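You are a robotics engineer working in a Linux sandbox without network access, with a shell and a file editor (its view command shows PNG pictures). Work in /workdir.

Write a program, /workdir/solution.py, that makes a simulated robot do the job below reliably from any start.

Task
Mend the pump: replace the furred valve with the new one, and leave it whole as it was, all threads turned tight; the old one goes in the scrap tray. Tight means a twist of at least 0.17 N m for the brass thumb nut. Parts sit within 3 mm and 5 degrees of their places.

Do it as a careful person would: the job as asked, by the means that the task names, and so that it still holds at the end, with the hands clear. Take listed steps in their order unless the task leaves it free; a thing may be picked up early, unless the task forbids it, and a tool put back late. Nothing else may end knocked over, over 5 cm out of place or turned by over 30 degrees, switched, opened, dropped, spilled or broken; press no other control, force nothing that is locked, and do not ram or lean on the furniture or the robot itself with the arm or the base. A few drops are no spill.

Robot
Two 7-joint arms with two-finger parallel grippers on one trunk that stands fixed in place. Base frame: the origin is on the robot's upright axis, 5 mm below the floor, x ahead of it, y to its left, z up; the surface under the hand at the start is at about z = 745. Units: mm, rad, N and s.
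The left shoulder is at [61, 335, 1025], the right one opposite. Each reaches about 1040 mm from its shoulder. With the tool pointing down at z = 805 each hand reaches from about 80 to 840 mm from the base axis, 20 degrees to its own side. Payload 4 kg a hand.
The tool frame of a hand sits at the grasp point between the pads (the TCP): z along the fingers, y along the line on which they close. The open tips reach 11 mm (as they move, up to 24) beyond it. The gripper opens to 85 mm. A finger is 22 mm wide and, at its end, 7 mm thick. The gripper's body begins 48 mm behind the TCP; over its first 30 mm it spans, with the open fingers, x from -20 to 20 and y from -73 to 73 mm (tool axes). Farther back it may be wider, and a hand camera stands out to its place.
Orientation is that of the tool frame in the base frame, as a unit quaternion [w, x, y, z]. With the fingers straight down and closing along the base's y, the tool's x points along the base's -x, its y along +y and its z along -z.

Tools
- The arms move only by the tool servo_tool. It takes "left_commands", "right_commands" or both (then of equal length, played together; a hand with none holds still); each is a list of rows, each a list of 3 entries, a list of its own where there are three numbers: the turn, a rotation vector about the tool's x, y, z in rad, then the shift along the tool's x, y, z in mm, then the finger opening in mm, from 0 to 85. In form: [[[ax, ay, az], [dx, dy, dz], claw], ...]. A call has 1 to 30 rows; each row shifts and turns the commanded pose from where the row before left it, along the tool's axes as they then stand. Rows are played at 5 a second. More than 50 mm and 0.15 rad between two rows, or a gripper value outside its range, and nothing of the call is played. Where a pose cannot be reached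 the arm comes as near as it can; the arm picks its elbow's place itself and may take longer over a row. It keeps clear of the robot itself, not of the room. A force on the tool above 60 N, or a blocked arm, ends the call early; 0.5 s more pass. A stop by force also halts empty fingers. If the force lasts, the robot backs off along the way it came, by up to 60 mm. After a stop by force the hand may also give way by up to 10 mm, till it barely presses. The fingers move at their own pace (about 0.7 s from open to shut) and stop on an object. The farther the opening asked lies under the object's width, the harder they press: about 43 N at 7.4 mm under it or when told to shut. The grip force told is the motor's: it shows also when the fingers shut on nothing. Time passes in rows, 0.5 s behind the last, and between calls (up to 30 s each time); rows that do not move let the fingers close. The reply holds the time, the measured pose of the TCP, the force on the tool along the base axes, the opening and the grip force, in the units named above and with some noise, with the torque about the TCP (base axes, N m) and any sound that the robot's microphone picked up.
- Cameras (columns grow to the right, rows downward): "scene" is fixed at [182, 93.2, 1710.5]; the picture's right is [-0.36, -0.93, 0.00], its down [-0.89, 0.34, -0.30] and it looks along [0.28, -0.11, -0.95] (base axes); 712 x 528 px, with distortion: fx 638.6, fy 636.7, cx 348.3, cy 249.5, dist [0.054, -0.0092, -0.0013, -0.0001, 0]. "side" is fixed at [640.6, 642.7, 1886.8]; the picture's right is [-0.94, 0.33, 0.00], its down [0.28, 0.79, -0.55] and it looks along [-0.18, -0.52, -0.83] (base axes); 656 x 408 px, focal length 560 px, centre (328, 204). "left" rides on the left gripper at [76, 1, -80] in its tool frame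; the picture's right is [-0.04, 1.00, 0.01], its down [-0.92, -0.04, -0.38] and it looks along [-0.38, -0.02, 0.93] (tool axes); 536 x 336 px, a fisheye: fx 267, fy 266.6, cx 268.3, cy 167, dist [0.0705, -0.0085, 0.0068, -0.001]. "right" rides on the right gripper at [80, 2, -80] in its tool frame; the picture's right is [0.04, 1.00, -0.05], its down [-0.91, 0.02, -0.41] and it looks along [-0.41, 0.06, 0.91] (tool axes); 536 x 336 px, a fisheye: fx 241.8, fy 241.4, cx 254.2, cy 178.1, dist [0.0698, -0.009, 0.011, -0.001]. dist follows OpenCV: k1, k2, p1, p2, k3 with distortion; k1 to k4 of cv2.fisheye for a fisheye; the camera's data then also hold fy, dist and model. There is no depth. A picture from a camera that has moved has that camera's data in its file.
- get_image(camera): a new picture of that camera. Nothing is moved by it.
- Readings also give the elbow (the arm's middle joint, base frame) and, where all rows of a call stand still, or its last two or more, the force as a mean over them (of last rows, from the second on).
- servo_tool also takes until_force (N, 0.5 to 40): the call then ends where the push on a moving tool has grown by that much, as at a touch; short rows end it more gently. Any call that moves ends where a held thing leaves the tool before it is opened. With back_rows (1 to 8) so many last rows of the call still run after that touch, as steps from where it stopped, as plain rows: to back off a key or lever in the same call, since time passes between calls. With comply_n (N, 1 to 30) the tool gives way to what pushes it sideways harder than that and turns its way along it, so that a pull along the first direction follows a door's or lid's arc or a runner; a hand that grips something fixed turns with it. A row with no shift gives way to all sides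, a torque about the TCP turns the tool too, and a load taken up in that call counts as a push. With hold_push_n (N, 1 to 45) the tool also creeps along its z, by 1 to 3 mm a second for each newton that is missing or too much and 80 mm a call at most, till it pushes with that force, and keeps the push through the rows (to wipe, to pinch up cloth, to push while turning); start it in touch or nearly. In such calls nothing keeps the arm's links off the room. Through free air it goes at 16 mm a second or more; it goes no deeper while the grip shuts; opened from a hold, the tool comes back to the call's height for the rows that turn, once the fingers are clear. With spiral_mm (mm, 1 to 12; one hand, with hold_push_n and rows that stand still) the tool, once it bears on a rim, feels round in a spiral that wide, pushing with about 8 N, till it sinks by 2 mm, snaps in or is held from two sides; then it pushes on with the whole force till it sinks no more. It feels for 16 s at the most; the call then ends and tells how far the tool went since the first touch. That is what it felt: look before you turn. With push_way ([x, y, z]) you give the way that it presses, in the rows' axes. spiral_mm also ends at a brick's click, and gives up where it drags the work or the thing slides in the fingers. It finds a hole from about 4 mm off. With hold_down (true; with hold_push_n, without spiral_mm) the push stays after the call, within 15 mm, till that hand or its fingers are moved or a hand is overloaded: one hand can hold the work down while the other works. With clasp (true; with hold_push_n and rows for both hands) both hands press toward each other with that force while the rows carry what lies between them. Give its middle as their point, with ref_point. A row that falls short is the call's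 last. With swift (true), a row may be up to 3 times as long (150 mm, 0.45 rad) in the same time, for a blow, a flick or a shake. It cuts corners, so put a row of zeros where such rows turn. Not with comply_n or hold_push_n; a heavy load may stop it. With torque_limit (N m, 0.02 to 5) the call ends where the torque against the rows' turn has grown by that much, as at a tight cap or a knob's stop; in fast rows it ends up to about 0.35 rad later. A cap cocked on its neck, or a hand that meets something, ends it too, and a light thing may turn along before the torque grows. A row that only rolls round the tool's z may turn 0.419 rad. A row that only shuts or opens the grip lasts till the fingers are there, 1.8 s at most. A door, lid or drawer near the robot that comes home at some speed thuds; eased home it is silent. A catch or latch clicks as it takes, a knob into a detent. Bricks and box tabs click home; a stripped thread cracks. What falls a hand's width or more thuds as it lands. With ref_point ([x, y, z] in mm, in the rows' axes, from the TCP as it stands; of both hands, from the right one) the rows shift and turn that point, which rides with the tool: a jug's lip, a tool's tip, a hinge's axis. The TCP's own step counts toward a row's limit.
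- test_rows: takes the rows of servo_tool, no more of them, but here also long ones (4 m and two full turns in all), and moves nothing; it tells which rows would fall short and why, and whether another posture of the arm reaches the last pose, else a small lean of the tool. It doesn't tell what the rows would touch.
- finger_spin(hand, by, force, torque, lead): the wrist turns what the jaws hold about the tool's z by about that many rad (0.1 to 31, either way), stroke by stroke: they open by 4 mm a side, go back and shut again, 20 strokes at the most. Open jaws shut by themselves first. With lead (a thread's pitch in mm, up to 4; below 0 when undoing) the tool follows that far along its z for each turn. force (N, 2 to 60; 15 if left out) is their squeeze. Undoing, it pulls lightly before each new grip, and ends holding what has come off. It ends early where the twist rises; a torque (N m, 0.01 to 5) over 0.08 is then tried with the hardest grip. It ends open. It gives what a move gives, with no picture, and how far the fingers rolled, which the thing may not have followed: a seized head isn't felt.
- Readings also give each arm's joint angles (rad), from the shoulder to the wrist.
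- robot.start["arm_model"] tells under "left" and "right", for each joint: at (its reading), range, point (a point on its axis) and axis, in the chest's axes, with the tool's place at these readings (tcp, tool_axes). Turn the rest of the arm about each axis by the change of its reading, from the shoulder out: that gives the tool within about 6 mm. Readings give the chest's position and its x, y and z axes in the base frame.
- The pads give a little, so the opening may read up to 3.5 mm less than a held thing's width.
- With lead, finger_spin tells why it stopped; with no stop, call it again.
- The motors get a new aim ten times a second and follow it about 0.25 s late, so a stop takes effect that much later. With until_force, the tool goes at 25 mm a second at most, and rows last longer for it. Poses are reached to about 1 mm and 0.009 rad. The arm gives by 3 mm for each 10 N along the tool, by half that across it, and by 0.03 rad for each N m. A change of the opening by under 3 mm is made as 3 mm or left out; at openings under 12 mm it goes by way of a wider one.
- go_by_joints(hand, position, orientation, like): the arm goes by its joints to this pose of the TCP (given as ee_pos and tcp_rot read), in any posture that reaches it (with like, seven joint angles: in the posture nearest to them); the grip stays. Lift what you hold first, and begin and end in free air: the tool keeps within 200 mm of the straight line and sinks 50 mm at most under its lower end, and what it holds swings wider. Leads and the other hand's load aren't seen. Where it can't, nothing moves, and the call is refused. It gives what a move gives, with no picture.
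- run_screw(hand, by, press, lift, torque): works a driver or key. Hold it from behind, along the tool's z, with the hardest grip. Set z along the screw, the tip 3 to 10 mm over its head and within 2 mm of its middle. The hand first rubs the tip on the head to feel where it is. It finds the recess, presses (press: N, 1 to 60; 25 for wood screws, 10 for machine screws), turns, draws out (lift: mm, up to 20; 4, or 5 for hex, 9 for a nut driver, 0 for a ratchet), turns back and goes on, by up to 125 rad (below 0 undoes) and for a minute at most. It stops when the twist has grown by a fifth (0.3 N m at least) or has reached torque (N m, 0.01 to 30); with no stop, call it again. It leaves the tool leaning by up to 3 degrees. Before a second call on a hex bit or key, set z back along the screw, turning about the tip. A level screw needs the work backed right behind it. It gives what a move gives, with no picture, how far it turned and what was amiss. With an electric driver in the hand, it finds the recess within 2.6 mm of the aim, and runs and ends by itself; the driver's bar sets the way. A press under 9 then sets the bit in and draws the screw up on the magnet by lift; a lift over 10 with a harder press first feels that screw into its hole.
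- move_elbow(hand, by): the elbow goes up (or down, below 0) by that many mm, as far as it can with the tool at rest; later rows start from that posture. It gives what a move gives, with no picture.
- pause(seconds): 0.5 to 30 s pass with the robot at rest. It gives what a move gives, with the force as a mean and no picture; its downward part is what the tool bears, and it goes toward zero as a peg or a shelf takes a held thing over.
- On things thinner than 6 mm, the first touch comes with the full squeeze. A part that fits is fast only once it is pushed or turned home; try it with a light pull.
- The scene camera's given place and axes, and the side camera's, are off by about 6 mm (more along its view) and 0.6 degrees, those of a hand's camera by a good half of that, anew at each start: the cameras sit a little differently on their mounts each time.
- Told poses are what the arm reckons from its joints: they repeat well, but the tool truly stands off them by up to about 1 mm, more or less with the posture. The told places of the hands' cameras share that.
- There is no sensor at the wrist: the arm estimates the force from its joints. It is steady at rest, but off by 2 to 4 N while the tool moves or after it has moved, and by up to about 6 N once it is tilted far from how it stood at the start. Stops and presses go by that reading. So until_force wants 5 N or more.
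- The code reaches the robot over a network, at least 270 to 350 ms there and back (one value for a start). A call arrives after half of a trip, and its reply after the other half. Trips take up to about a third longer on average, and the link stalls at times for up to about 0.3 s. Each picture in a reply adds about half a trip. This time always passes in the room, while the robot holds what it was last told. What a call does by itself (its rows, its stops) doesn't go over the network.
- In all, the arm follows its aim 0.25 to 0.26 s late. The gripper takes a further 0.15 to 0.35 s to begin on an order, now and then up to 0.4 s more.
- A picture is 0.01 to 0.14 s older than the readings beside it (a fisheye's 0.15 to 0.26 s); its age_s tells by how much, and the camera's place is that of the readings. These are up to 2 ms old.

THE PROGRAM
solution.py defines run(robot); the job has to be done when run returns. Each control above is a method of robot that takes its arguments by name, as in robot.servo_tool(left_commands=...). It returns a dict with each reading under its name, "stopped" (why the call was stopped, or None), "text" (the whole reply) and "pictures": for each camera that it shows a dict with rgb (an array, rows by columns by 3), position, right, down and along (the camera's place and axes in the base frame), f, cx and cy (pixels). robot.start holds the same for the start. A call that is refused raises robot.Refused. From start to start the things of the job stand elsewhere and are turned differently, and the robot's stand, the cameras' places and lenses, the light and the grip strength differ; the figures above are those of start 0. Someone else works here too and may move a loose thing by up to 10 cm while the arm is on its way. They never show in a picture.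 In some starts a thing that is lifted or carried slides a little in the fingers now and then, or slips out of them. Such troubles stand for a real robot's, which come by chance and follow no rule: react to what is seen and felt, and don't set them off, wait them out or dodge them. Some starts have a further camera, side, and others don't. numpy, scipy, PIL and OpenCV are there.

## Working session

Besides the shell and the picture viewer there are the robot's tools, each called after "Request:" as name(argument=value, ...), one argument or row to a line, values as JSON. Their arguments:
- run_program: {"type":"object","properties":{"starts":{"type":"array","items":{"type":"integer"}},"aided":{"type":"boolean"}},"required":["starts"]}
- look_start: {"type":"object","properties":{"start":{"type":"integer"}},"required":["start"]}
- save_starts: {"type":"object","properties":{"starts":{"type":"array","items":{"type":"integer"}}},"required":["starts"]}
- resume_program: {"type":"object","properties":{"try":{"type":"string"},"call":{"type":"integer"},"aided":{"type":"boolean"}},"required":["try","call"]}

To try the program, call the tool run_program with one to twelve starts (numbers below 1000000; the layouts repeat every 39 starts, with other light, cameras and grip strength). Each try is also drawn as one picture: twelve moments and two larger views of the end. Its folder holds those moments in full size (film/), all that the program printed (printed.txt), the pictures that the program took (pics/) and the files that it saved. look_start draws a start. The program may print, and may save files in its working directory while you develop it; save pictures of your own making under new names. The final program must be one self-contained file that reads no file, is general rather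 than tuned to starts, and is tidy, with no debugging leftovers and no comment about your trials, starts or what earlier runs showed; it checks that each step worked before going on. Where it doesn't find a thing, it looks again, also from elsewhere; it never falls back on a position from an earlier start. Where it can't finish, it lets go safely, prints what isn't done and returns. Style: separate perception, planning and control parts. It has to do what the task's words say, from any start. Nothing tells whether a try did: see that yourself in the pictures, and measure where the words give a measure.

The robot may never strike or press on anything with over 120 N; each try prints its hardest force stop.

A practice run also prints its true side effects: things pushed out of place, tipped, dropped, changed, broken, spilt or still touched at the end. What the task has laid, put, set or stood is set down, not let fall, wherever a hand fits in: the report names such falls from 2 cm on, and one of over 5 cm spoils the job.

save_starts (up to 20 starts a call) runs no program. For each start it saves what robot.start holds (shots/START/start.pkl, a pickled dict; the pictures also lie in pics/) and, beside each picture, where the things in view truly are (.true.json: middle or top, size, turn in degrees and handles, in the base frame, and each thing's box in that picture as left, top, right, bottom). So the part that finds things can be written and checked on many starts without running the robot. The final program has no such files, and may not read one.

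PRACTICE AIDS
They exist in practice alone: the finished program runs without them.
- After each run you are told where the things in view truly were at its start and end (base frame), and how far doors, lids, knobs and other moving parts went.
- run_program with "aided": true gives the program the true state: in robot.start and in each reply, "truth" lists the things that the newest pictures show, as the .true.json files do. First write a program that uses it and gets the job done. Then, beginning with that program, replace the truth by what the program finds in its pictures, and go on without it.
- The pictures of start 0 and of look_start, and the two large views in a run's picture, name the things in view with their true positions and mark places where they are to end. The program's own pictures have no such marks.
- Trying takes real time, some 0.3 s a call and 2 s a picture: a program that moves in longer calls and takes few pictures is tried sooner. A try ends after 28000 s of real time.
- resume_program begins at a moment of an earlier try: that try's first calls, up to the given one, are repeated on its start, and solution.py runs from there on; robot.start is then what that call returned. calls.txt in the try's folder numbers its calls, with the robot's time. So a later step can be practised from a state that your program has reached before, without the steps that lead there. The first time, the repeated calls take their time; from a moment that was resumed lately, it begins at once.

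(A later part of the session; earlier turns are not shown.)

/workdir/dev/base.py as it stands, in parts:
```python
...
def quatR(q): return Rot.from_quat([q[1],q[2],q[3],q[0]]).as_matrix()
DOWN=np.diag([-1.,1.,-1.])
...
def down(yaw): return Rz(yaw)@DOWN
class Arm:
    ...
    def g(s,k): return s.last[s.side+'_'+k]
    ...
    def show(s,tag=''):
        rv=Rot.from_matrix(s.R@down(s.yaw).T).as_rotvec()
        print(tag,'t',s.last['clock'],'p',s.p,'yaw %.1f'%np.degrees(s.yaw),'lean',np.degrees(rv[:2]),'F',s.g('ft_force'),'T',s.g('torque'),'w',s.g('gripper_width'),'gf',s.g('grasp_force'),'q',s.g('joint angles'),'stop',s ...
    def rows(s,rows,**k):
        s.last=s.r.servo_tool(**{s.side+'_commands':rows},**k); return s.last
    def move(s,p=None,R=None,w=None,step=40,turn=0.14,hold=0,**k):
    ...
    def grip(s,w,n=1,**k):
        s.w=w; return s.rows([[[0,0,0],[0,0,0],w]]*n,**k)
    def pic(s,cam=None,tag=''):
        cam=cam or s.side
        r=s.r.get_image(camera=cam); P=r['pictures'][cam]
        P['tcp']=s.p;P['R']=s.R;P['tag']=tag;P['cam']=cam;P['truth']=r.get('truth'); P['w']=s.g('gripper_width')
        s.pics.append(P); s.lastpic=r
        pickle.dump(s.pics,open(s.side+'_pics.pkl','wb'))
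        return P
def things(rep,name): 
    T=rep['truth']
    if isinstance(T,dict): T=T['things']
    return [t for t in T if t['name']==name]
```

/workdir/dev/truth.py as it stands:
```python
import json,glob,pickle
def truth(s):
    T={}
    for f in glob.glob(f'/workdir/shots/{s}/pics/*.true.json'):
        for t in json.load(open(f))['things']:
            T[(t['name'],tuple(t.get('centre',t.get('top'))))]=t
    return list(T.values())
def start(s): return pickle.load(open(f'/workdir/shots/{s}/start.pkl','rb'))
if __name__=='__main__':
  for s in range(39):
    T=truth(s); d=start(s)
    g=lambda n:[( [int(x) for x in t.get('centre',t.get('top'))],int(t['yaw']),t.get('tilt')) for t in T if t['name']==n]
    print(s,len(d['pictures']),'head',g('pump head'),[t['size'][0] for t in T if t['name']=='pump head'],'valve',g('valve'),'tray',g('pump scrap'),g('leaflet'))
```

View /workdir/dev/a.png

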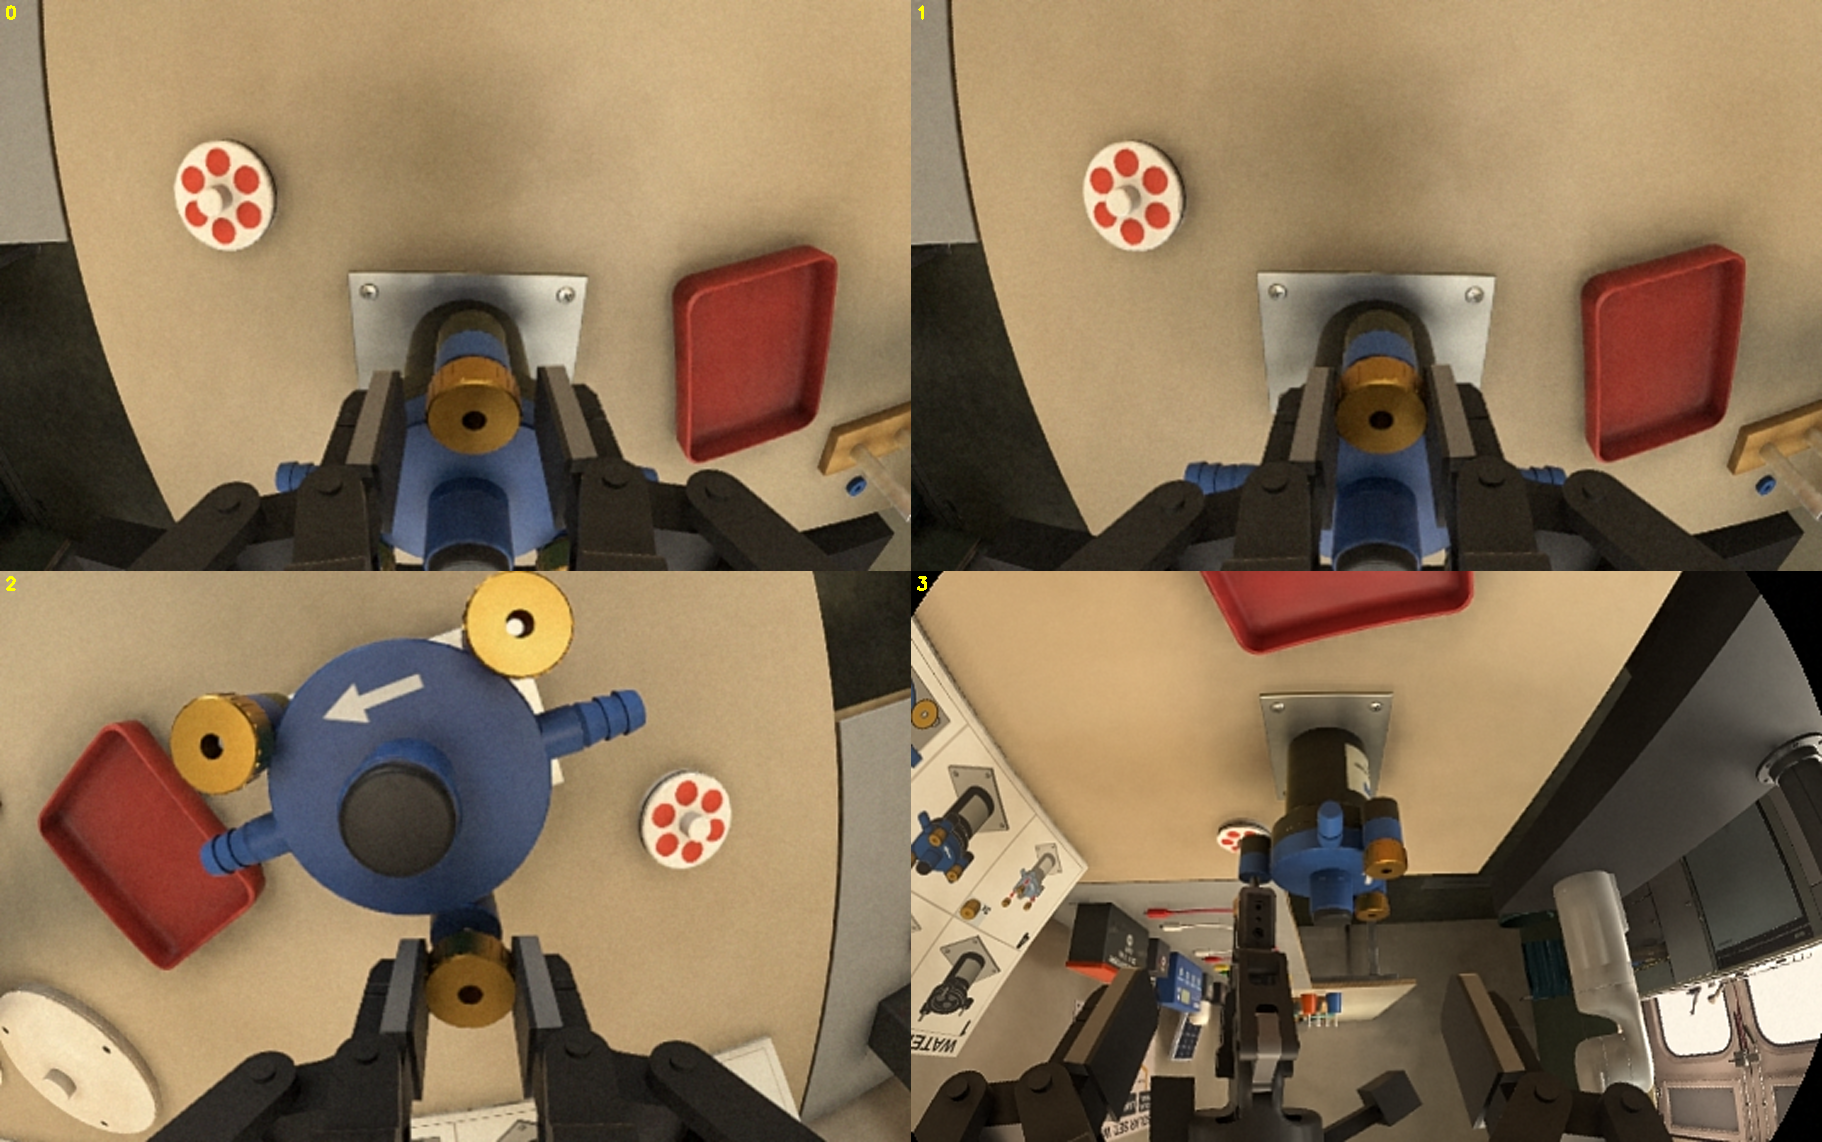

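```bash
cd /workdir; tail -4 runs/006_start0/calls.txt; ls -la --time-style=full-iso runs/006_start0 | head; cat > dev/e4.py <<'E'
def txt(r): print('  TXT',[l for l in r['text'].split('\n') if not l.startswith(('left_','right_','chest','clock'))])
def roll(A,a,w=None,**k):
    n=int(np.ceil(abs(a)/0.41)); return [[[0,0,a/n],[0,0,k.get('dz',0)/n],w]]*n
Z=lambda w,n=1:[[[0,0,0],[0,0,0],w]]*n
def run(robot):
    t0=time.time()
    L=Arm(robot,'left'); Rr=Arm(robot,'right')
    Rr.move([470,-300,1000]); 
    L.w=32
    L.move([493,14,876.5],down(np.radians(180)),step=6,hold=2); L.show('at')
    for i in range(3): L.grip(32,3); L.show('still')
    q7=L.g('joint angles')[6]
    L.rows(roll(L,-2.8-q7,32)); L.show('rolled'); txt(L.last)
    L.rows(roll(L,5.6,32)); L.show('rolled'); txt(L.last)
    for i in range(10):
        try:
            L.rows(Z(20)+roll(L,-5.6,20,dz=-0.9))
        except robot.Refused as e:
            print('refused',e); L.rows(Z(20)+roll(L,-5.6,20)+[[[0,0,0],[0,0,-0.9],20]])
        L.show('undo'); txt(L.last)
        L.rows([[[0,0,0],[0,0,-2],20]]+Z(20,2)); L.show('pull')
        P=L.pic(); print([ (t['centre'],t['yaw'],t['foot_top_z']) for t in things(P,'brass thumb nut')][0],time.time()-t0)
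        L.rows([[[0,0,0],[0,0,2],20]]+Z(20,1)); L.show('back')
        if i==7: break
        L.rows(Z(32)+roll(L,5.6,32)); L.show('rolled'); txt(L.last)
E
cat dev/base.py dev/e4.py > solution.py
```

```text
60 358.4 s get_image
61 368.0 s finger_spin
62 368.3 s get_image
63 368.8 s get_image
total 11440
drwxr-xr-x 4 agent agent    4096 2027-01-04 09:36:03.389767334 +0000 .
drwxr-xr-x 5 agent agent    4096 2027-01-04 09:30:05.953754270 +0000 ..
-rw-r--r-- 1 agent agent    1314 1970-01-01 00:00:00.000000000 +0000 calls.txt
drwxr-xr-x 2 agent agent    4096 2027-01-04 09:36:03.381767334 +0000 film
-rw-r--r-- 1 agent agent 1357323 1970-01-01 00:00:00.000000000 +0000 film.png
-rw-r--r-- 1 agent agent 5431750 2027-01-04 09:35:42.916036867 +0000 left_pics.pkl
drwxr-xr-x 2 agent agent    4096 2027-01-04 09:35:43.872371170 +0000 pics
-rw-r--r-- 1 agent agent    3606 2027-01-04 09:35:43.880639379 +0000 printed.txt
-rw-r--r-- 1 agent agent 4888543 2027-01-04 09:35:43.880639379 +0000 right_pics.pkl
```

Request:
resume_program(
  try="004_start0",
  call=34,
  aided=true,
)

```text
start 0: the program ran to its end; ended at 191 s after 46 calls; force stops 0; side effects: none; picture: runs/007_start0/film.png
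truly, at the start (base frame, mm): valve middle [534.0, 131.0, 757.0], turned 55.0 degrees; pump head middle [454.0, 16.0, 859.0], turned -93.0 degrees; brass thumb nut middle [493.0, 14.0, 858.0], turned -93.0 degrees; brass thumb nut middle [417.0, 56.0, 858.0], turned -93.0 degrees; brass thumb nut middle [413.0, -20.0, 858.0], turned -93.0 degrees; pump scrap top [435.0, -149.0, 749.0], turned -77.0 degrees; spacer tube middle [341.0, -281.0, 793.0], turned -83.0 degrees; scrap tray middle [435.0, -149.0, 757.0], turned -77.0 degrees; spacer tube middle [347.0, -330.0, 793.0], turned -83.0 degrees; spacer tube middle [353.0, -379.0, 793.0], turned -83.0 degrees; spacer holder middle [347.0, -330.0, 758.0], turned -83.0 degrees; sealing washer middle [284.0, -320.0, 749.0], turned -80.0 degrees; vent dome middle [561.0, -373.0, 764.0], turned -111.0 degrees
truly, at the end (base frame, mm): valve middle [534.0, 131.0, 757.0], turned 55.0 degrees; pump head middle [454.0, 16.0, 859.0], turned -93.0 degrees; brass thumb nut middle [493.0, 14.0, 858.0], turned -90.0 degrees; brass thumb nut middle [417.0, 56.0, 858.0], turned -93.0 degrees; brass thumb nut middle [413.0, -20.0, 858.0], turned -93.0 degrees; pump scrap top [435.0, -149.0, 749.0], turned -77.0 degrees; scrap tray middle [435.0, -149.0, 757.0], turned -77.0 degrees; spacer tube middle [341.0, -281.0, 793.0], turned -83.0 degrees; spacer tube middle [347.0, -330.0, 793.0], turned -83.0 degrees; spacer holder middle [347.0, -330.0, 758.0], turned -83.0 degrees; leaflet middle [801.0, -28.0, 869.0], turned -101.0 degrees; spacer tube middle [353.0, -379.0, 793.0], turned -83.0 degrees; sealing washer middle [284.0, -320.0, 749.0], turned -80.0 degrees; vent dome middle [561.0, -373.0, 764.0], turned -111.0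 degrees; sealing washer middle [350.0, -454.0, 749.0], turned -68.0 degrees; sealing washer middle [271.0, -434.0, 749.0], turned -59.0 degrees
ne
([493.0, 14.0, 858.0], -91.0, [850.0, 865.0]) 148.36662244796753
back t 160.6 p [492.3  14.7 885.7] yaw -46.3 lean [0.2  0.17] F [-3.1, 1.2, -0.5] T [-0.01, 0.08, -0.02] w 23.2 gf 19.4 q [1.218, 0.941, 1.199, 1.443, -0.878, 1.356, -2.311] stop None
rolled t 166.5 p [493.4  14.5 886. ] yaw -7.8 lean [-0.02 -0.23] F [0.2, 0.0, -0.5] T [-0.06, 0.01, -0.12] w 31.6 gf 0.1 q [0.079, 1.002, -1.194, 1.395, 0.932, 1.358, 1.988] stop None
  TXT ["left joints allow a turn about the tool's z of: [1.222, -6.283]"]
undo t 171.8 p [493.3  15.5 888.9] yaw -124.2 lean [ 0.16 -0.3 ] F [0.2, -0.3, -1.9] T [0.09, 0.04, -0.08] w 19.2 gf 0.0 q [0.941, 0.71, 0.548, 1.433, -0.386, 1.103, -1.3] stop stopped in row 12 (left hand): the held thing left the tool; the commanded pose is now the measured one
  TXT ["left joints allow a turn about the tool's z of: [5.411, -2.094]", 'stopped in row 12 (left hand): the held thing left the tool; the commanded pose is now the measured one']
pull t 173.3 p [493.1  14.8 890.7] yaw -124.5 lean [ 0.16 -0.3 ] F [0.0, -0.2, -2.2] T [0.05, -0.17, 0.09] w 19.2 gf 0.1 q [0.941, 0.709, 0.546, 1.431, -0.384, 1.107, -1.3] stop None
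([493.0, 14.0, 858.0], -90.0, [850.0, 865.0]) 166.93908500671387
back t 175.0 p [493.2  15.  889. ] yaw -124.5 lean [ 0.16 -0.3 ] F [-0.1, -0.2, -1.5] T [0.12, -0.08, 0.01] w 19.2 gf 0.0 q [0.941, 0.71, 0.546, 1.433, -0.384, 1.101, -1.299] stop None
rolled t 181.6 p [493.6  15.2 888.7] yaw -82.5 lean [-0.06 -0.25] F [-0.1, 0.2, -1.6] T [0.04, -0.04, 0.11] w 32.4 gf 0.0 q [0.11, 1.497, -1.995, 1.395, 1.576, 2.0, 3.061] stop None
  TXT ['left hand out of reach, approached as far as the arm can: row 15 (row 15: joint 7 at its end (1 is at the shoulder); short by 0.0 mm and 0.052 rad)', "left joints allow a turn about the tool's z of: [0.0, -6.109]"]
undo t 187.3 p [492.9  14.6 890.3] yaw -121.4 lean [-0.19 -0.37] F [0.1, -0.8, -0.7] T [0.12, 0.07, 0.05] w 20.4 gf 0.1 q [1.223, 0.929, 1.199, 1.449, -0.871, 1.347, -1.002] stop None
  TXT ["left joints allow a turn about the tool's z of: [5.411, -2.269]"]
pull t 188.8 p [493.   15.2 891.8] yaw -121.7 lean [-0.09 -0.31] F [-0.1, -0.7, -0.5] T [0.14, 0.12, -0.01] w 20.4 gf 0.0 q [1.22, 0.925, 1.196, 1.445, -0.866, 1.351, -1.0] stop None
([493.0, 14.0, 858.0], -90.0, [850.0, 865.0]) 180.49927353858948
back t 190.5 p [493.   15.4 889.5] yaw -121.7 lean [ 0.01 -0.26] F [-0.1, -0.9, -0.6] T [0.13, 0.04, 0.03] w 20.4 gf 0.1 q [1.22, 0.927, 1.194, 1.447, -0.867, 1.346, -0.998] stop None
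```

```bash
cd /workdir; cat $(ls -d runs/* | tail -1)/printed.txt | cut -c1-230
```

```text
at t 60.6 p [492.8  14.4 876.9] yaw -179.7 lean [0.23 0.  ] F [-0.3, -0.4, -1.6] T [0.07, -0.02, 0.04] w 32.0 gf 0.0 q [0.789, 0.695, 0.278, 1.436, -0.201, 1.04, -0.476] stop None
still t 62.0 p [492.9  14.4 877. ] yaw -179.7 lean [0.23 0.  ] F [-0.4, -0.3, -1.7] T [0.05, -0.03, 0.03] w 32.0 gf 0.1 q [0.789, 0.695, 0.278, 1.436, -0.201, 1.04, -0.476] stop None
still t 63.5 p [492.9  14.4 877. ] yaw -179.7 lean [0.23 0.  ] F [-0.3, -0.4, -1.7] T [0.07, -0.03, 0.04] w 32.0 gf 0.0 q [0.789, 0.695, 0.278, 1.436, -0.201, 1.04, -0.476] stop None
still t 64.9 p [492.9  14.4 877. ] yaw -179.7 lean [0.23 0.  ] F [-0.4, -0.4, -1.6] T [0.06, -0.03, 0.04] w 32.0 gf 0.1 q [0.789, 0.695, 0.278, 1.436, -0.201, 1.04, -0.476] stop None
rolled t 67.7 p [492.6  14.4 877. ] yaw -46.4 lean [ 0.27 -0.24] F [0.8, -0.2, -1.7] T [-0.12, 0.14, 0.06] w 32.0 gf 0.0 q [1.25, 1.005, 1.293, 1.463, -0.965, 1.393, -2.253] stop None
  TXT ["left joints allow a turn about the tool's z of: [6.283, -0.873]"]
rolled t 73.1 p [493.3  14.2 877.8] yaw -7.6 lean [ 0.21 -0.36] F [-0.8, 0.4, -1.1] T [-0.09, 0.02, 0.0] w 32.0 gf 0.0 q [0.105, 0.963, -1.093, 1.405, 0.867, 1.29, 2.021] stop None
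  TXT ["left joints allow a turn about the tool's z of: [1.222, -6.283]"]
undo t 79.1 p [492.1  14.5 879.1] yaw -46.8 lean [0.15 0.06] F [-0.4, 1.7, 1.0] T [-0.04, -0.01, -0.1] w 23.2 gf 15.8 q [1.229, 0.972, 1.236, 1.452, -0.918, 1.368, -2.276] stop None
  TXT ["left joints allow a turn about the tool's z of: [6.283, -0.873]"]
pull t 80.6 p [492.1  14.5 879.1] yaw -46.8 lean [0.15 0.06] F [0.6, 0.5, -4.0] T [-0.12, 0.08, -0.07] w 23.2 gf 20.6 q [1.229, 0.97, 1.234, 1.452, -0.916, 1.368, -2.278] stop None
([493.0, 14.0, 858.0], -92.0, [850.0, 865.0]) 24.561882972717285
back t 82.3 p [492.1  14.6 879.2] yaw -46.8 lean [0.15 0.06] F [-0.5, 0.6, 0.7] T [-0.06, 0.05, -0.04] w 23.2 gf 20.5 q [1.229, 0.97, 1.234, 1.452, -0.916, 1.367, -2.278] stop None
rolled t 88.5 p [492.8  14.5 878. ] yaw -7.5 lean [ 0.22 -0.13] F [-0.2, 0.3, -1.1] T [0.03, 0.06, -0.07] w 31.6 gf 0.1 q [0.105, 0.963, -1.096, 1.403, 0.866, 1.295, 2.018] stop None
  TXT ["left joints allow a turn about the tool's z of: [1.222, -6.283]"]
undo t 94.6 p [492.1  14.6 880.4] yaw -46.6 lean [0.14 0.32] F [-1.5, 1.1, -1.2] T [-0.07, 0.13, -0.12] w 23.2 gf 16.1 q [1.227, 0.969, 1.234, 1.449, -0.915, 1.372, -2.281] stop None
  TXT ["left joints allow a turn about the tool's z of: [6.283, -0.873]"]
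pull t 96.0 p [492.2  14.6 880.4] yaw -46.7 lean [0.29 0.38] F [-2.3, 1.2, -3.6] T [-0.07, 0.15, -0.06] w 23.2 gf 16.3 q [1.225, 0.969, 1.23, 1.445, -0.911, 1.374, -2.283] stop None
([493.0, 14.0, 858.0], -92.0, [850.0, 865.0]) 49.62382531166077
back t 97.8 p [492.2  14.6 880.4] yaw -46.7 lean [0.18 0.42] F [-3.4, 1.7, -0.1] T [-0.08, 0.15, -0.11] w 23.2 gf 16.5 q [1.225, 0.969, 1.23, 1.445, -0.911, 1.375, -2.283] stop None
rolled t 104.2 p [492.8  14.9 880. ] yaw -7.7 lean [-0.02 -0.23] F [-0.4, -0.2, -1.4] T [0.04, -0.01, -0.04] w 32.0 gf 0.0 q [0.056, 1.072, -1.3, 1.403, 1.031, 1.419, 1.929] stop None
  TXT ["left joints allow a turn about the tool's z of: [1.222, -6.283]"]
undo t 110.8 p [492.5  14.6 881.6] yaw -46.7 lean [0.24 0.27] F [-2.0, 0.0, 1.2] T [0.23, 0.17, -0.07] w 23.2 gf 19.4 q [1.253, 1.028, 1.342, 1.447, -0.993, 1.447, -2.238] stop None
  TXT ["left joints allow a turn about the tool's z of: [6.283, -0.873]"]
pull t 112.2 p [492.5  14.6 881.6] yaw -46.7 lean [0.39 0.33] F [-1.7, -0.1, -2.6] T [0.17, 0.23, 0.01] w 23.2 gf 19.9 q [1.251, 1.028, 1.34, 1.445, -0.993, 1.447, -2.238] stop None
([493.0, 14.0, 858.0], -91.0, [850.0, 865.0]) 75.73166012763977
back t 114.0 p [492.5  14.6 881.6] yaw -46.7 lean [0.39 0.33] F [-2.4, 0.1, -0.8] T [0.24, 0.12, -0.01] w 23.2 gf 19.9 q [1.251, 1.028, 1.34, 1.445, -0.991, 1.447, -2.238] stop None
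rolled t 120.1 p [493.   14.9 881.2] yaw -7.7 lean [ 0.21 -0.24] F [-0.3, -1.2, -1.0] T [0.12, -0.06, -0.1] w 31.6 gf 0.0 q [0.101, 0.962, -1.103, 1.401, 0.867, 1.3, 2.021] stop None
  TXT ["left joints allow a turn about the tool's z of: [1.222, -6.283]"]
undo t 126.2 p [492.2  14.5 882.9] yaw -46.5 lean [0.45 0.18] F [-1.4, -0.7, -0.2] T [0.09, 0.2, 0.11] w 23.2 gf 16.0 q [1.222, 0.949, 1.204, 1.443, -0.881, 1.356, -2.304] stop None
  TXT ["left joints allow a turn about the tool's z of: [6.283, -0.873]"]
pull t 127.7 p [492.2  14.5 882.9] yaw -46.5 lean [0.45 0.18] F [-2.2, 0.0, -2.4] T [0.09, 0.2, 0.05] w 23.2 gf 20.4 q [1.22, 0.949, 1.203, 1.442, -0.881, 1.358, -2.306] stop None
([493.0, 14.0, 858.0], -91.0, [850.0, 865.0]) 99.33392930030823
back t 129.4 p [492.3  14.5 882.9] yaw -46.5 lean [0.39 0.33] F [-2.5, 0.2, -0.7] T [0.11, 0.28, 0.06] w 23.2 gf 20.9 q [1.22, 0.949, 1.203, 1.44, -0.881, 1.36, -2.306] stop None
rolled t 135.2 p [493.3  14.8 882.5] yaw -8.0 lean [ 0.09 -0.35] F [0.0, -1.0, -1.3] T [0.14, 0.09, -0.05] w 32.8 gf 0.1 q [0.079, 1.005, -1.192, 1.4, 0.937, 1.351, 1.986] stop None
  TXT ["left joints allow a turn about the tool's z of: [1.222, -6.283]"]
undo t 141.8 p [492.2  14.8 884.4] yaw -46.7 lean [0.24 0.27] F [-2.7, 1.1, 2.7] T [0.06, -0.03, 0.02] w 23.2 gf 20.1 q [1.246, 1.007, 1.314, 1.443, -0.967, 1.429, -2.251] stop None
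  TXT ["left joints allow a turn about the tool's z of: [6.283, -0.873]"]
pull t 143.2 p [492.3  14.7 884.4] yaw -46.7 lean [0.24 0.27] F [-3.1, 1.0, -1.4] T [0.08, -0.07, 0.11] w 23.2 gf 19.8 q [1.246, 1.007, 1.312, 1.442, -0.965, 1.429, -2.253] stop None
([493.0, 14.0, 858.0], -91.0, [850.0, 865.0]) 124.47499775886536
back t 145.0 p [492.3  14.7 884.4] yaw -46.7 lean [0.39 0.33] F [-3.5, 1.3, 0.2] T [0.06, 0.0, 0.09] w 23.2 gf 20.0 q [1.246, 1.007, 1.312, 1.442, -0.965, 1.429, -2.251] stop None
rolled t 151.1 p [493.1  14.5 884.2] yaw -7.5 lean [0.12 0.11] F [0.6, -0.6, -0.7] T [0.07, 0.07, 0.0] w 31.6 gf 0.1 q [0.073, 1.025, -1.225, 1.389, 0.956, 1.381, 1.97] stop None
  TXT ["left joints allow a turn about the tool's z of: [1.222, -6.283]"]
undo t 157.4 p [492.3  14.7 885.7] yaw -46.2 lean [0.2  0.17] F [-2.2, 0.9, -0.3] T [0.03, -0.02, -0.06] w 23.2 gf 15.4 q [1.22, 0.941, 1.201, 1.443, -0.878, 1.356, -2.311] stop None
  TXT ["left joints allow a turn about the tool's z of: [6.283, -0.873]"]
pull t 158.8 p [492.3  14.7 885.7] yaw -46.3 lean [0.2  0.17] F [-2.6, 0.8, -1.7] T [0.05, -0.04, -0.01] w 23.2 gf 19.9 q [1.218, 0.941, 1.199, 1.443, -0.878, 1.356, -2.311] stop None
([493.0, 14.0, 858.0], -91.0, [850.0, 865.0]) 148.36662244796753
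back t 160.6 p [492.3  14.7 885.7] yaw -46.3 lean [0.2  0.17] F [-3.1, 1.2, -0.5] T [-0.01, 0.08, -0.02] w 23.2 gf 19.4 q [1.218, 0.941, 1.199, 1.443, -0.878, 1.356, -2.311] stop None
rolled t 166.5 p [493.4  14.5 886. ] yaw -7.8 lean [-0.02 -0.23] F [0.2, 0.0, -0.5] T [-0.06, 0.01, -0.12] w 31.6 gf 0.1 q [0.079, 1.002, -1.194, 1.395, 0.932, 1.358, 1.988] stop None
  TXT ["left joints allow a turn about the tool's z of: [1.222, -6.283]"]
undo t 171.8 p [493.3  15.5 888.9] yaw -124.2 lean [ 0.16 -0.3 ] F [0.2, -0.3, -1.9] T [0.09, 0.04, -0.08] w 19.2 gf 0.0 q [0.941, 0.71, 0.548, 1.433, -0.386, 1.103, -1.3] stop stopped in row 12 (left hand): the held thing left th
  TXT ["left joints allow a turn about the tool's z of: [5.411, -2.094]", 'stopped in row 12 (left hand): the held thing left the tool; the commanded pose is now the measured one']
pull t 173.3 p [493.1  14.8 890.7] yaw -124.5 lean [ 0.16 -0.3 ] F [0.0, -0.2, -2.2] T [0.05, -0.17, 0.09] w 19.2 gf 0.1 q [0.941, 0.709, 0.546, 1.431, -0.384, 1.107, -1.3] stop None
([493.0, 14.0, 858.0], -90.0, [850.0, 865.0]) 166.93908500671387
back t 175.0 p [493.2  15.  889. ] yaw -124.5 lean [ 0.16 -0.3 ] F [-0.1, -0.2, -1.5] T [0.12, -0.08, 0.01] w 19.2 gf 0.0 q [0.941, 0.71, 0.546, 1.433, -0.384, 1.101, -1.299] stop None
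rolled t 181.6 p [493.6  15.2 888.7] yaw -82.5 lean [-0.06 -0.25] F [-0.1, 0.2, -1.6] T [0.04, -0.04, 0.11] w 32.4 gf 0.0 q [0.11, 1.497, -1.995, 1.395, 1.576, 2.0, 3.061] stop None
  TXT ['left hand out of reach, approached as far as the arm can: row 15 (row 15: joint 7 at its end (1 is at the shoulder); short by 0.0 mm and 0.052 rad)', "left joints allow a turn about the tool's z of: [0.0, -6.109]"]
undo t 187.3 p [492.9  14.6 890.3] yaw -121.4 lean [-0.19 -0.37] F [0.1, -0.8, -0.7] T [0.12, 0.07, 0.05] w 20.4 gf 0.1 q [1.223, 0.929, 1.199, 1.449, -0.871, 1.347, -1.002] stop None
  TXT ["left joints allow a turn about the tool's z of: [5.411, -2.269]"]
pull t 188.8 p [493.   15.2 891.8] yaw -121.7 lean [-0.09 -0.31] F [-0.1, -0.7, -0.5] T [0.14, 0.12, -0.01] w 20.4 gf 0.0 q [1.22, 0.925, 1.196, 1.445, -0.866, 1.351, -1.0] stop None
([493.0, 14.0, 858.0], -90.0, [850.0, 865.0]) 180.49927353858948
back t 190.5 p [493.   15.4 889.5] yaw -121.7 lean [ 0.01 -0.26] F [-0.1, -0.9, -0.6] T [0.13, 0.04, 0.03] w 20.4 gf 0.1 q [1.22, 0.927, 1.194, 1.447, -0.867, 1.346, -0.998] stop None
```

```bash
cd /workdir; cat >> dev/base.py <<'E'
def txt(r):
    x=[l for l in r['text'].split('\n') if not l.startswith(('left_','right_','chest','clock','left joints','right joints'))]
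    if x: print('  TXT',x)
def roll(a,w,dz=0,step=0.41,d=(0,0)):
    n=int(np.ceil(abs(a)/step)); return [[[0,0,a/n],[d[0]/n,d[1]/n,dz/n],w]]*n
Z=lambda w,n=1:[[[0,0,0],[0,0,0],w]]*n
def sh(s,tag):
    print(tag,'t',s.last['clock'],'p',s.p,'yaw %.1f'%np.degrees(s.yaw),'F',s.g('ft_force'),'Tz',s.g('torque')[2],'w',s.g('gripper_width'),'gf',s.g('grasp_force')); txt(s.last)
E
cat > dev/e5.py <<'E'
def run(robot):
    t0=time.time()
    L=Arm(robot,'left'); Rr=Arm(robot,'right')
    Rr.move([470,-300,1000]); 
    def nut():
        P=L.pic(); print('   NUT',[ (t['centre'],t['yaw']) for t in things(P,'brass thumb nut') if t['centre'][0]>480],round(time.time()-t0))
    L.w=32
    def home(y=180):
        L.move([493,14,876.5],down(np.radians(y)),w=32,step=6)
    home(); sh(L,'at')
    for d in ([0.3,0,0],[0.6,0,0],[0.6,0.4,0],[0,0,0.5],[0,0,0]):
        for k in range(2):
            L.move(np.array([493,14,876.5])+d,down(np.pi)); print(d,L.p-[493,14,876.5]-d)
    try: L.rows(roll(0.8,32,d=(0.3,0.3))); print('roll with shift ok')
    except robot.Refused as e: print(e)
    try: L.rows([[[0.005,0,-0.4],[0,0,0],32]]*2); print('roll with lean ok')
    except robot.Refused as e: print(e)
    home()
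    L.rows(Z(0)+roll(-1.5,0)); sh(L,'undo'); nut()
    L.rows(roll(2.5,0,step=0.2),torque_limit=0.15); sh(L,'tight .15'); nut()
    L.rows(Z(32)); sh(L,'open'); home()
    L.rows(Z(0)+roll(-1.5,0)); sh(L,'undo'); nut()
    L.rows(roll(2.5,0,step=0.1),torque_limit=0.25); sh(L,'tight .25'); nut()
    L.rows(Z(32)); sh(L,'open'); home()
    L.rows(Z(0)+roll(-1.5,0)); sh(L,'undo'); nut()
    L.rows(Z(32)+Z(20)+roll(2.5,20,step=0.3)); sh(L,'tight soft'); nut()
    L.rows(Z(32)); sh(L,'open'); home()
    L.last=robot.finger_spin(hand='left',by=2,force=20,lead=1.0,torque=0.25); sh(L,'spin .25'); nut(); home()
    L.rows(Z(0)); L.rows(roll(1,0,step=0.05),torque_limit=0.35); sh(L,'tight .35'); nut()
    L.rows(Z(32)); sh(L,'open'); home()
    L.rows(Z(0)+roll(1.5,0,step=0.3)); sh(L,'tight hard'); nut()
    L.rows(Z(32)); sh(L,'open'); home()
    L.rows(Z(0)+roll(-1.5,0)); sh(L,'undo'); nut()
    L.rows(Z(32))
E
cat dev/base.py dev/e5.py > solution.py
```

```text
(no output)
```

Request:
resume_program(
  try="004_start0",
  call=34,
  aided=true,
)

```text
start 0: the program ran to its end; ended at 141 s after 48 calls; force stops 0; side effects: none; picture: runs/008_start0/film.png
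truly, at the start (base frame, mm): valve middle [534.0, 131.0, 757.0], turned 55.0 degrees; pump head middle [454.0, 16.0, 859.0], turned -93.0 degrees; brass thumb nut middle [493.0, 14.0, 858.0], turned -93.0 degrees; brass thumb nut middle [417.0, 56.0, 858.0], turned -93.0 degrees; brass thumb nut middle [413.0, -20.0, 858.0], turned -93.0 degrees; pump scrap top [435.0, -149.0, 749.0], turned -77.0 degrees; spacer tube middle [341.0, -281.0, 793.0], turned -83.0 degrees; scrap tray middle [435.0, -149.0, 757.0], turned -77.0 degrees; spacer tube middle [347.0, -330.0, 793.0], turned -83.0 degrees; spacer tube middle [353.0, -379.0, 793.0], turned -83.0 degrees; spacer holder middle [347.0, -330.0, 758.0], turned -83.0 degrees; sealing washer middle [284.0, -320.0, 749.0], turned -80.0 degrees; vent dome middle [561.0, -373.0, 764.0], turned -111.0 degrees
truly, at the end (base frame, mm): valve middle [534.0, 131.0, 757.0], turned 55.0 degrees; pump head middle [454.0, 16.0, 859.0], turned -93.0 degrees; brass thumb nut middle [493.0, 14.0, 858.0], turned -21.0 degrees; brass thumb nut middle [417.0, 56.0, 858.0], turned -93.0 degrees; brass thumb nut middle [413.0, -20.0, 858.0], turned -93.0 degrees; pump scrap top [435.0, -149.0, 749.0], turned -77.0 degrees; scrap tray middle [435.0, -149.0, 757.0], turned -77.0 degrees; spacer tube middle [341.0, -281.0, 793.0], turned -83.0 degrees; spacer tube middle [347.0, -330.0, 793.0], turned -83.0 degrees; spacer holder middle [347.0, -330.0, 758.0], turned -83.0 degrees; leaflet middle [801.0, -28.0, 869.0], turned -101.0 degrees; spacer tube middle [353.0, -379.0, 793.0], turned -83.0 degrees; sealing washer middle [284.0, -320.0, 749.0], turned -80.0 degrees; vent dome middle [561.0, -373.0, 764.0], turned -111.0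 degrees; sealing washer middle [350.0, -454.0, 749.0], turned -68.0 degrees; sealing washer middle [271.0, -434.0, 749.0], turned -59.0 degrees
.6, 0, 0] [ 0.7 -0.1  0.7]
[0.6, 0, 0] [-0.4  0.2  0. ]
[0.6, 0.4, 0] [-0.4  0.4  0. ]
[0.6, 0.4, 0] [ 0.4  0.1 -0.3]
[0, 0, 0.5] [0.3 0.  0. ]
[0, 0, 0.5] [-0.7  0.3  0.2]
[0, 0, 0] [ 0.7 -0.9  0.3]
[0, 0, 0] [-0.1  0.3  0.1]
roll with shift ok
roll with lean ok
undo t 77.0 p [493.2  12.9 876.6] yaw -94.3 F [1.0, 0.3, -1.2] Tz 0.06 w 23.2 gf 42.6
   NUT [([493.0, 14.0, 858.0], -18.0)] 14
tight .15 t 80.0 p [493.   13.7 876.5] yaw -170.2 F [0.1, -0.7, -1.3] Tz -0.24 w 23.6 gf 42.6
  TXT ['stopped in row 9 (left hand): the torque grew by the amount asked; the commanded pose is now the measured one']
   NUT [([493.0, 14.0, 858.0], -97.0)] 20
open t 81.9 p [492.8  13.6 876.5] yaw -169.4 F [-0.3, -0.9, -1.2] Tz 0.04 w 32.4 gf 0.0
undo t 86.2 p [492.7  13.2 876.4] yaw -93.8 F [2.0, -2.6, -0.5] Tz 0.1 w 23.2 gf 42.8
   NUT [([493.0, 14.0, 858.0], -19.0)] 29
tight .25 t 90.6 p [493.1  14.  876.1] yaw -172.1 F [1.2, -0.6, -0.6] Tz -0.19 w 23.2 gf 42.5
  TXT ['stopped in row 15 (left hand): the torque grew by the amount asked; the commanded pose is now the measured one']
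   NUT [([493.0, 14.0, 858.0], -96.0)] 39
open t 92.5 p [493.1  14.  876.2] yaw -171.9 F [0.7, 0.1, -0.5] Tz -0.01 w 32.4 gf 0.1
undo t 96.6 p [493.   13.9 876.4] yaw -93.8 F [-0.4, 0.5, -0.3] Tz 0.04 w 23.2 gf 43.0
   NUT [([493.0, 14.0, 858.0], -19.0)] 47
tight soft t 101.1 p [492.9  14.2 876.3] yaw 122.8 F [-2.2, -0.9, -1.7] Tz 0.1 w 24.0 gf 19.0
   NUT [([493.0, 14.0, 858.0], -90.0)] 54
open t 103.0 p [492.9  14.2 876.3] yaw 122.9 F [-0.7, -0.5, -2.0] Tz 0.05 w 32.4 gf 0.1
spin .25 t 117.8 p [492.1  14.2 876.8] yaw 153.8 F [0.2, 0.3, -0.2] Tz 0.11 w 36.4 gf 0.0
  TXT ['fingers rolled: 0.349', 'strokes: 2', 'stopped: the twist at the wrist rose to the torque asked for']
   NUT [([493.0, 14.0, 858.0], -99.0)] 76
tight .35 t 124.8 p [492.5  14.1 876.4] yaw 151.8 F [1.2, -0.4, -1.3] Tz -0.11 w 23.6 gf 42.4
  TXT ['stopped in row 11 (left hand): the torque grew by the amount asked; the commanded pose is now the measured one']
   NUT [([493.0, 14.0, 858.0], -99.0)] 87
open t 126.8 p [492.4  14.1 876.4] yaw 151.6 F [1.3, -0.5, -1.4] Tz 0.05 w 32.4 gf 0.0
tight hard t 130.9 p [493.1  13.5 877.3] yaw 94.5 F [-1.6, -0.3, 0.4] Tz 0.19 w 23.2 gf 42.2
   NUT [([493.0, 14.0, 858.0], -100.0)] 96
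open t 132.9 p [493.5  13.7 876.4] yaw 94.3 F [0.4, -0.2, -0.6] Tz 0.03 w 32.4 gf 0.1
undo t 138.6 p [493.1  13.1 876.7] yaw -94.2 F [1.4, -1.7, -0.1] Tz 0.08 w 23.6 gf 43.0
   NUT [([493.0, 14.0, 858.0], -21.0)] 107
```

```bash
cd /workdir; cat $(ls -d runs/* | tail -1)/printed.txt | cut -c1-250
```

```text
at t 60.2 p [492.8  14.5 876.6] yaw -179.7 F [-0.3, -0.3, -1.8] Tz 0.04 w 32.0 gf 0.1
[0.3, 0, 0] [0.4 0.1 0.5]
[0.3, 0, 0] [-0.8 -0.5 -1.1]
[0.6, 0, 0] [ 0.7 -0.1  0.7]
[0.6, 0, 0] [-0.4  0.2  0. ]
[0.6, 0.4, 0] [-0.4  0.4  0. ]
[0.6, 0.4, 0] [ 0.4  0.1 -0.3]
[0, 0, 0.5] [0.3 0.  0. ]
[0, 0, 0.5] [-0.7  0.3  0.2]
[0, 0, 0] [ 0.7 -0.9  0.3]
[0, 0, 0] [-0.1  0.3  0.1]
roll with shift ok
roll with lean ok
undo t 77.0 p [493.2  12.9 876.6] yaw -94.3 F [1.0, 0.3, -1.2] Tz 0.06 w 23.2 gf 42.6
   NUT [([493.0, 14.0, 858.0], -18.0)] 14
tight .15 t 80.0 p [493.   13.7 876.5] yaw -170.2 F [0.1, -0.7, -1.3] Tz -0.24 w 23.6 gf 42.6
  TXT ['stopped in row 9 (left hand): the torque grew by the amount asked; the commanded pose is now the measured one']
   NUT [([493.0, 14.0, 858.0], -97.0)] 20
open t 81.9 p [492.8  13.6 876.5] yaw -169.4 F [-0.3, -0.9, -1.2] Tz 0.04 w 32.4 gf 0.0
undo t 86.2 p [492.7  13.2 876.4] yaw -93.8 F [2.0, -2.6, -0.5] Tz 0.1 w 23.2 gf 42.8
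   NUT [([493.0, 14.0, 858.0], -19.0)] 29
tight .25 t 90.6 p [493.1  14.  876.1] yaw -172.1 F [1.2, -0.6, -0.6] Tz -0.19 w 23.2 gf 42.5
  TXT ['stopped in row 15 (left hand): the torque grew by the amount asked; the commanded pose is now the measured one']
   NUT [([493.0, 14.0, 858.0], -96.0)] 39
open t 92.5 p [493.1  14.  876.2] yaw -171.9 F [0.7, 0.1, -0.5] Tz -0.01 w 32.4 gf 0.1
undo t 96.6 p [493.   13.9 876.4] yaw -93.8 F [-0.4, 0.5, -0.3] Tz 0.04 w 23.2 gf 43.0
   NUT [([493.0, 14.0, 858.0], -19.0)] 47
tight soft t 101.1 p [492.9  14.2 876.3] yaw 122.8 F [-2.2, -0.9, -1.7] Tz 0.1 w 24.0 gf 19.0
   NUT [([493.0, 14.0, 858.0], -90.0)] 54
open t 103.0 p [492.9  14.2 876.3] yaw 122.9 F [-0.7, -0.5, -2.0] Tz 0.05 w 32.4 gf 0.1
spin .25 t 117.8 p [492.1  14.2 876.8] yaw 153.8 F [0.2, 0.3, -0.2] Tz 0.11 w 36.4 gf 0.0
  TXT ['fingers rolled: 0.349', 'strokes: 2', 'stopped: the twist at the wrist rose to the torque asked for']
   NUT [([493.0, 14.0, 858.0], -99.0)] 76
tight .35 t 124.8 p [492.5  14.1 876.4] yaw 151.8 F [1.2, -0.4, -1.3] Tz -0.11 w 23.6 gf 42.4
  TXT ['stopped in row 11 (left hand): the torque grew by the amount asked; the commanded pose is now the measured one']
   NUT [([493.0, 14.0, 858.0], -99.0)] 87
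open t 126.8 p [492.4  14.1 876.4] yaw 151.6 F [1.3, -0.5, -1.4] Tz 0.05 w 32.4 gf 0.0
tight hard t 130.9 p [493.1  13.5 877.3] yaw 94.5 F [-1.6, -0.3, 0.4] Tz 0.19 w 23.2 gf 42.2
   NUT [([493.0, 14.0, 858.0], -100.0)] 96
open t 132.9 p [493.5  13.7 876.4] yaw 94.3 F [0.4, -0.2, -0.6] Tz 0.03 w 32.4 gf 0.1
undo t 138.6 p [493.1  13.1 876.7] yaw -94.2 F [1.4, -1.7, -0.1] Tz 0.08 w 23.6 gf 43.0
   NUT [([493.0, 14.0, 858.0], -21.0)] 107
```

```bash
cd /workdir/dev; python3 -c "
from truth import *
from base import *
import os
S=sorted(int(x) for x in os.listdir('../shots'))
for s in S:
    d=start(s)
    for h in ('left','right'):
        R=quatR(d[h+'_tcp_rot']);q=np.array(d[h+'_joint angles']); M=R@DOWN.T
        y=np.degrees(np.arctan2(M[1,0],M[0,0]))
        if abs(y)>3 or q[1]<0 or q[5]<0 or R[2,2]>-0.99 or abs(q[6]-2.5)>0.5: print(s,h,d[h+'_ee_pos'],round(y),R[2,2].round(3),q)
print([ (s,start(s)['arm_model']['left']['point'][1],start(s)['chest position']) for s in S[:8]])
for s in range(39):
    T=truth(s); 
    N=[np.array(t['centre']) for t in T if 'thumb' in t['name']]
    cz=start(s)['chest position'][2]
    r=[[int(np.linalg.norm(n+[0,0,18+15+309.5]-[60,y,cz])) for y in (330,-330)] for n in N]
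    if np.max(r)>690: print(s,r)
"
```

```text
7 right [446.5, -448.5, 1045.2] 0 -1.0 [ 0.46  0.34  1.04  1.61 -0.3   1.37 -2.52]
8 right [359.6, -287.3, 1147.3] 0 -1.0 [ 1.98 -0.51  1.14  1.59  0.47  1.76  2.35]
11 right [479.2, -420.9, 1090.5] 0 -1.0 [ 0.56  0.44  1.23  1.41 -0.41  1.57 -2.51]
16 left [392.5, 240.4, 1111.2] 0 -1.0 [ 2.2  -0.44  1.43  1.6   0.44  1.6   2.37]
19 right [450.1, -410.2, 1104.4] 0 -1.0 [ 0.7   0.39  1.35  1.47 -0.38  1.58 -2.52]
21 left [389.1, 246.1, 1116.4] 0 -1.0 [ 2.16 -0.42  1.41  1.6   0.42  1.61  2.4 ]
28 left [421.9, 342.8, 1122.3] 0 -1.0 [ 2.03 -0.56  1.38  1.52  0.56  1.71  2.55]
30 right [457.8, -293.5, 1054.5] 0 -1.0 [ 2.31 -0.79  1.38  1.6   0.78  1.68  2.24]
34 right [508.9, -382.0, 1066.3] 0 -1.0 [ 0.58  0.5   1.16  1.4  -0.46  1.53 -2.59]
[(0, [60.8, 335.3, 0.0], [-0.0, -0.1, 1024.7]), (1, [56.6, 334.1, 0.0], [-0.1, 0.1, 1024.7]), (2, [61.1, 335.3, 0.0], [0.0, 0.1, 1024.8]), (3, [57.6, 334.8, 0.0], [-0.3, 0.1, 1024.8]), (4, [60.0, 335.4, 0.0], [0.1, 0.2, 1024.8]), (5, [61.4, 335.2, 0.0], [0.1, -0.0, 1024.9]), (6, [61.8, 335.1, 0.0], [-0.1, 0.2, 1024.8]), (7, [63.1, 334.4, 0.0], [-0.1, 0.1, 1024.7])]
3 [[607, 699], [525, 659], [565, 616]]
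13 [[758, 718], [698, 633], [772, 655]]
16 [[617, 719], [561, 636], [636, 653]]
19 [[692, 503], [609, 466], [655, 422]]
20 [[734, 755], [664, 674], [732, 682]]
30 [[570, 520], [497, 481], [554, 440], [966, 408]]
36 [[749, 738], [664, 698], [693, 653], [989, 475]]
```

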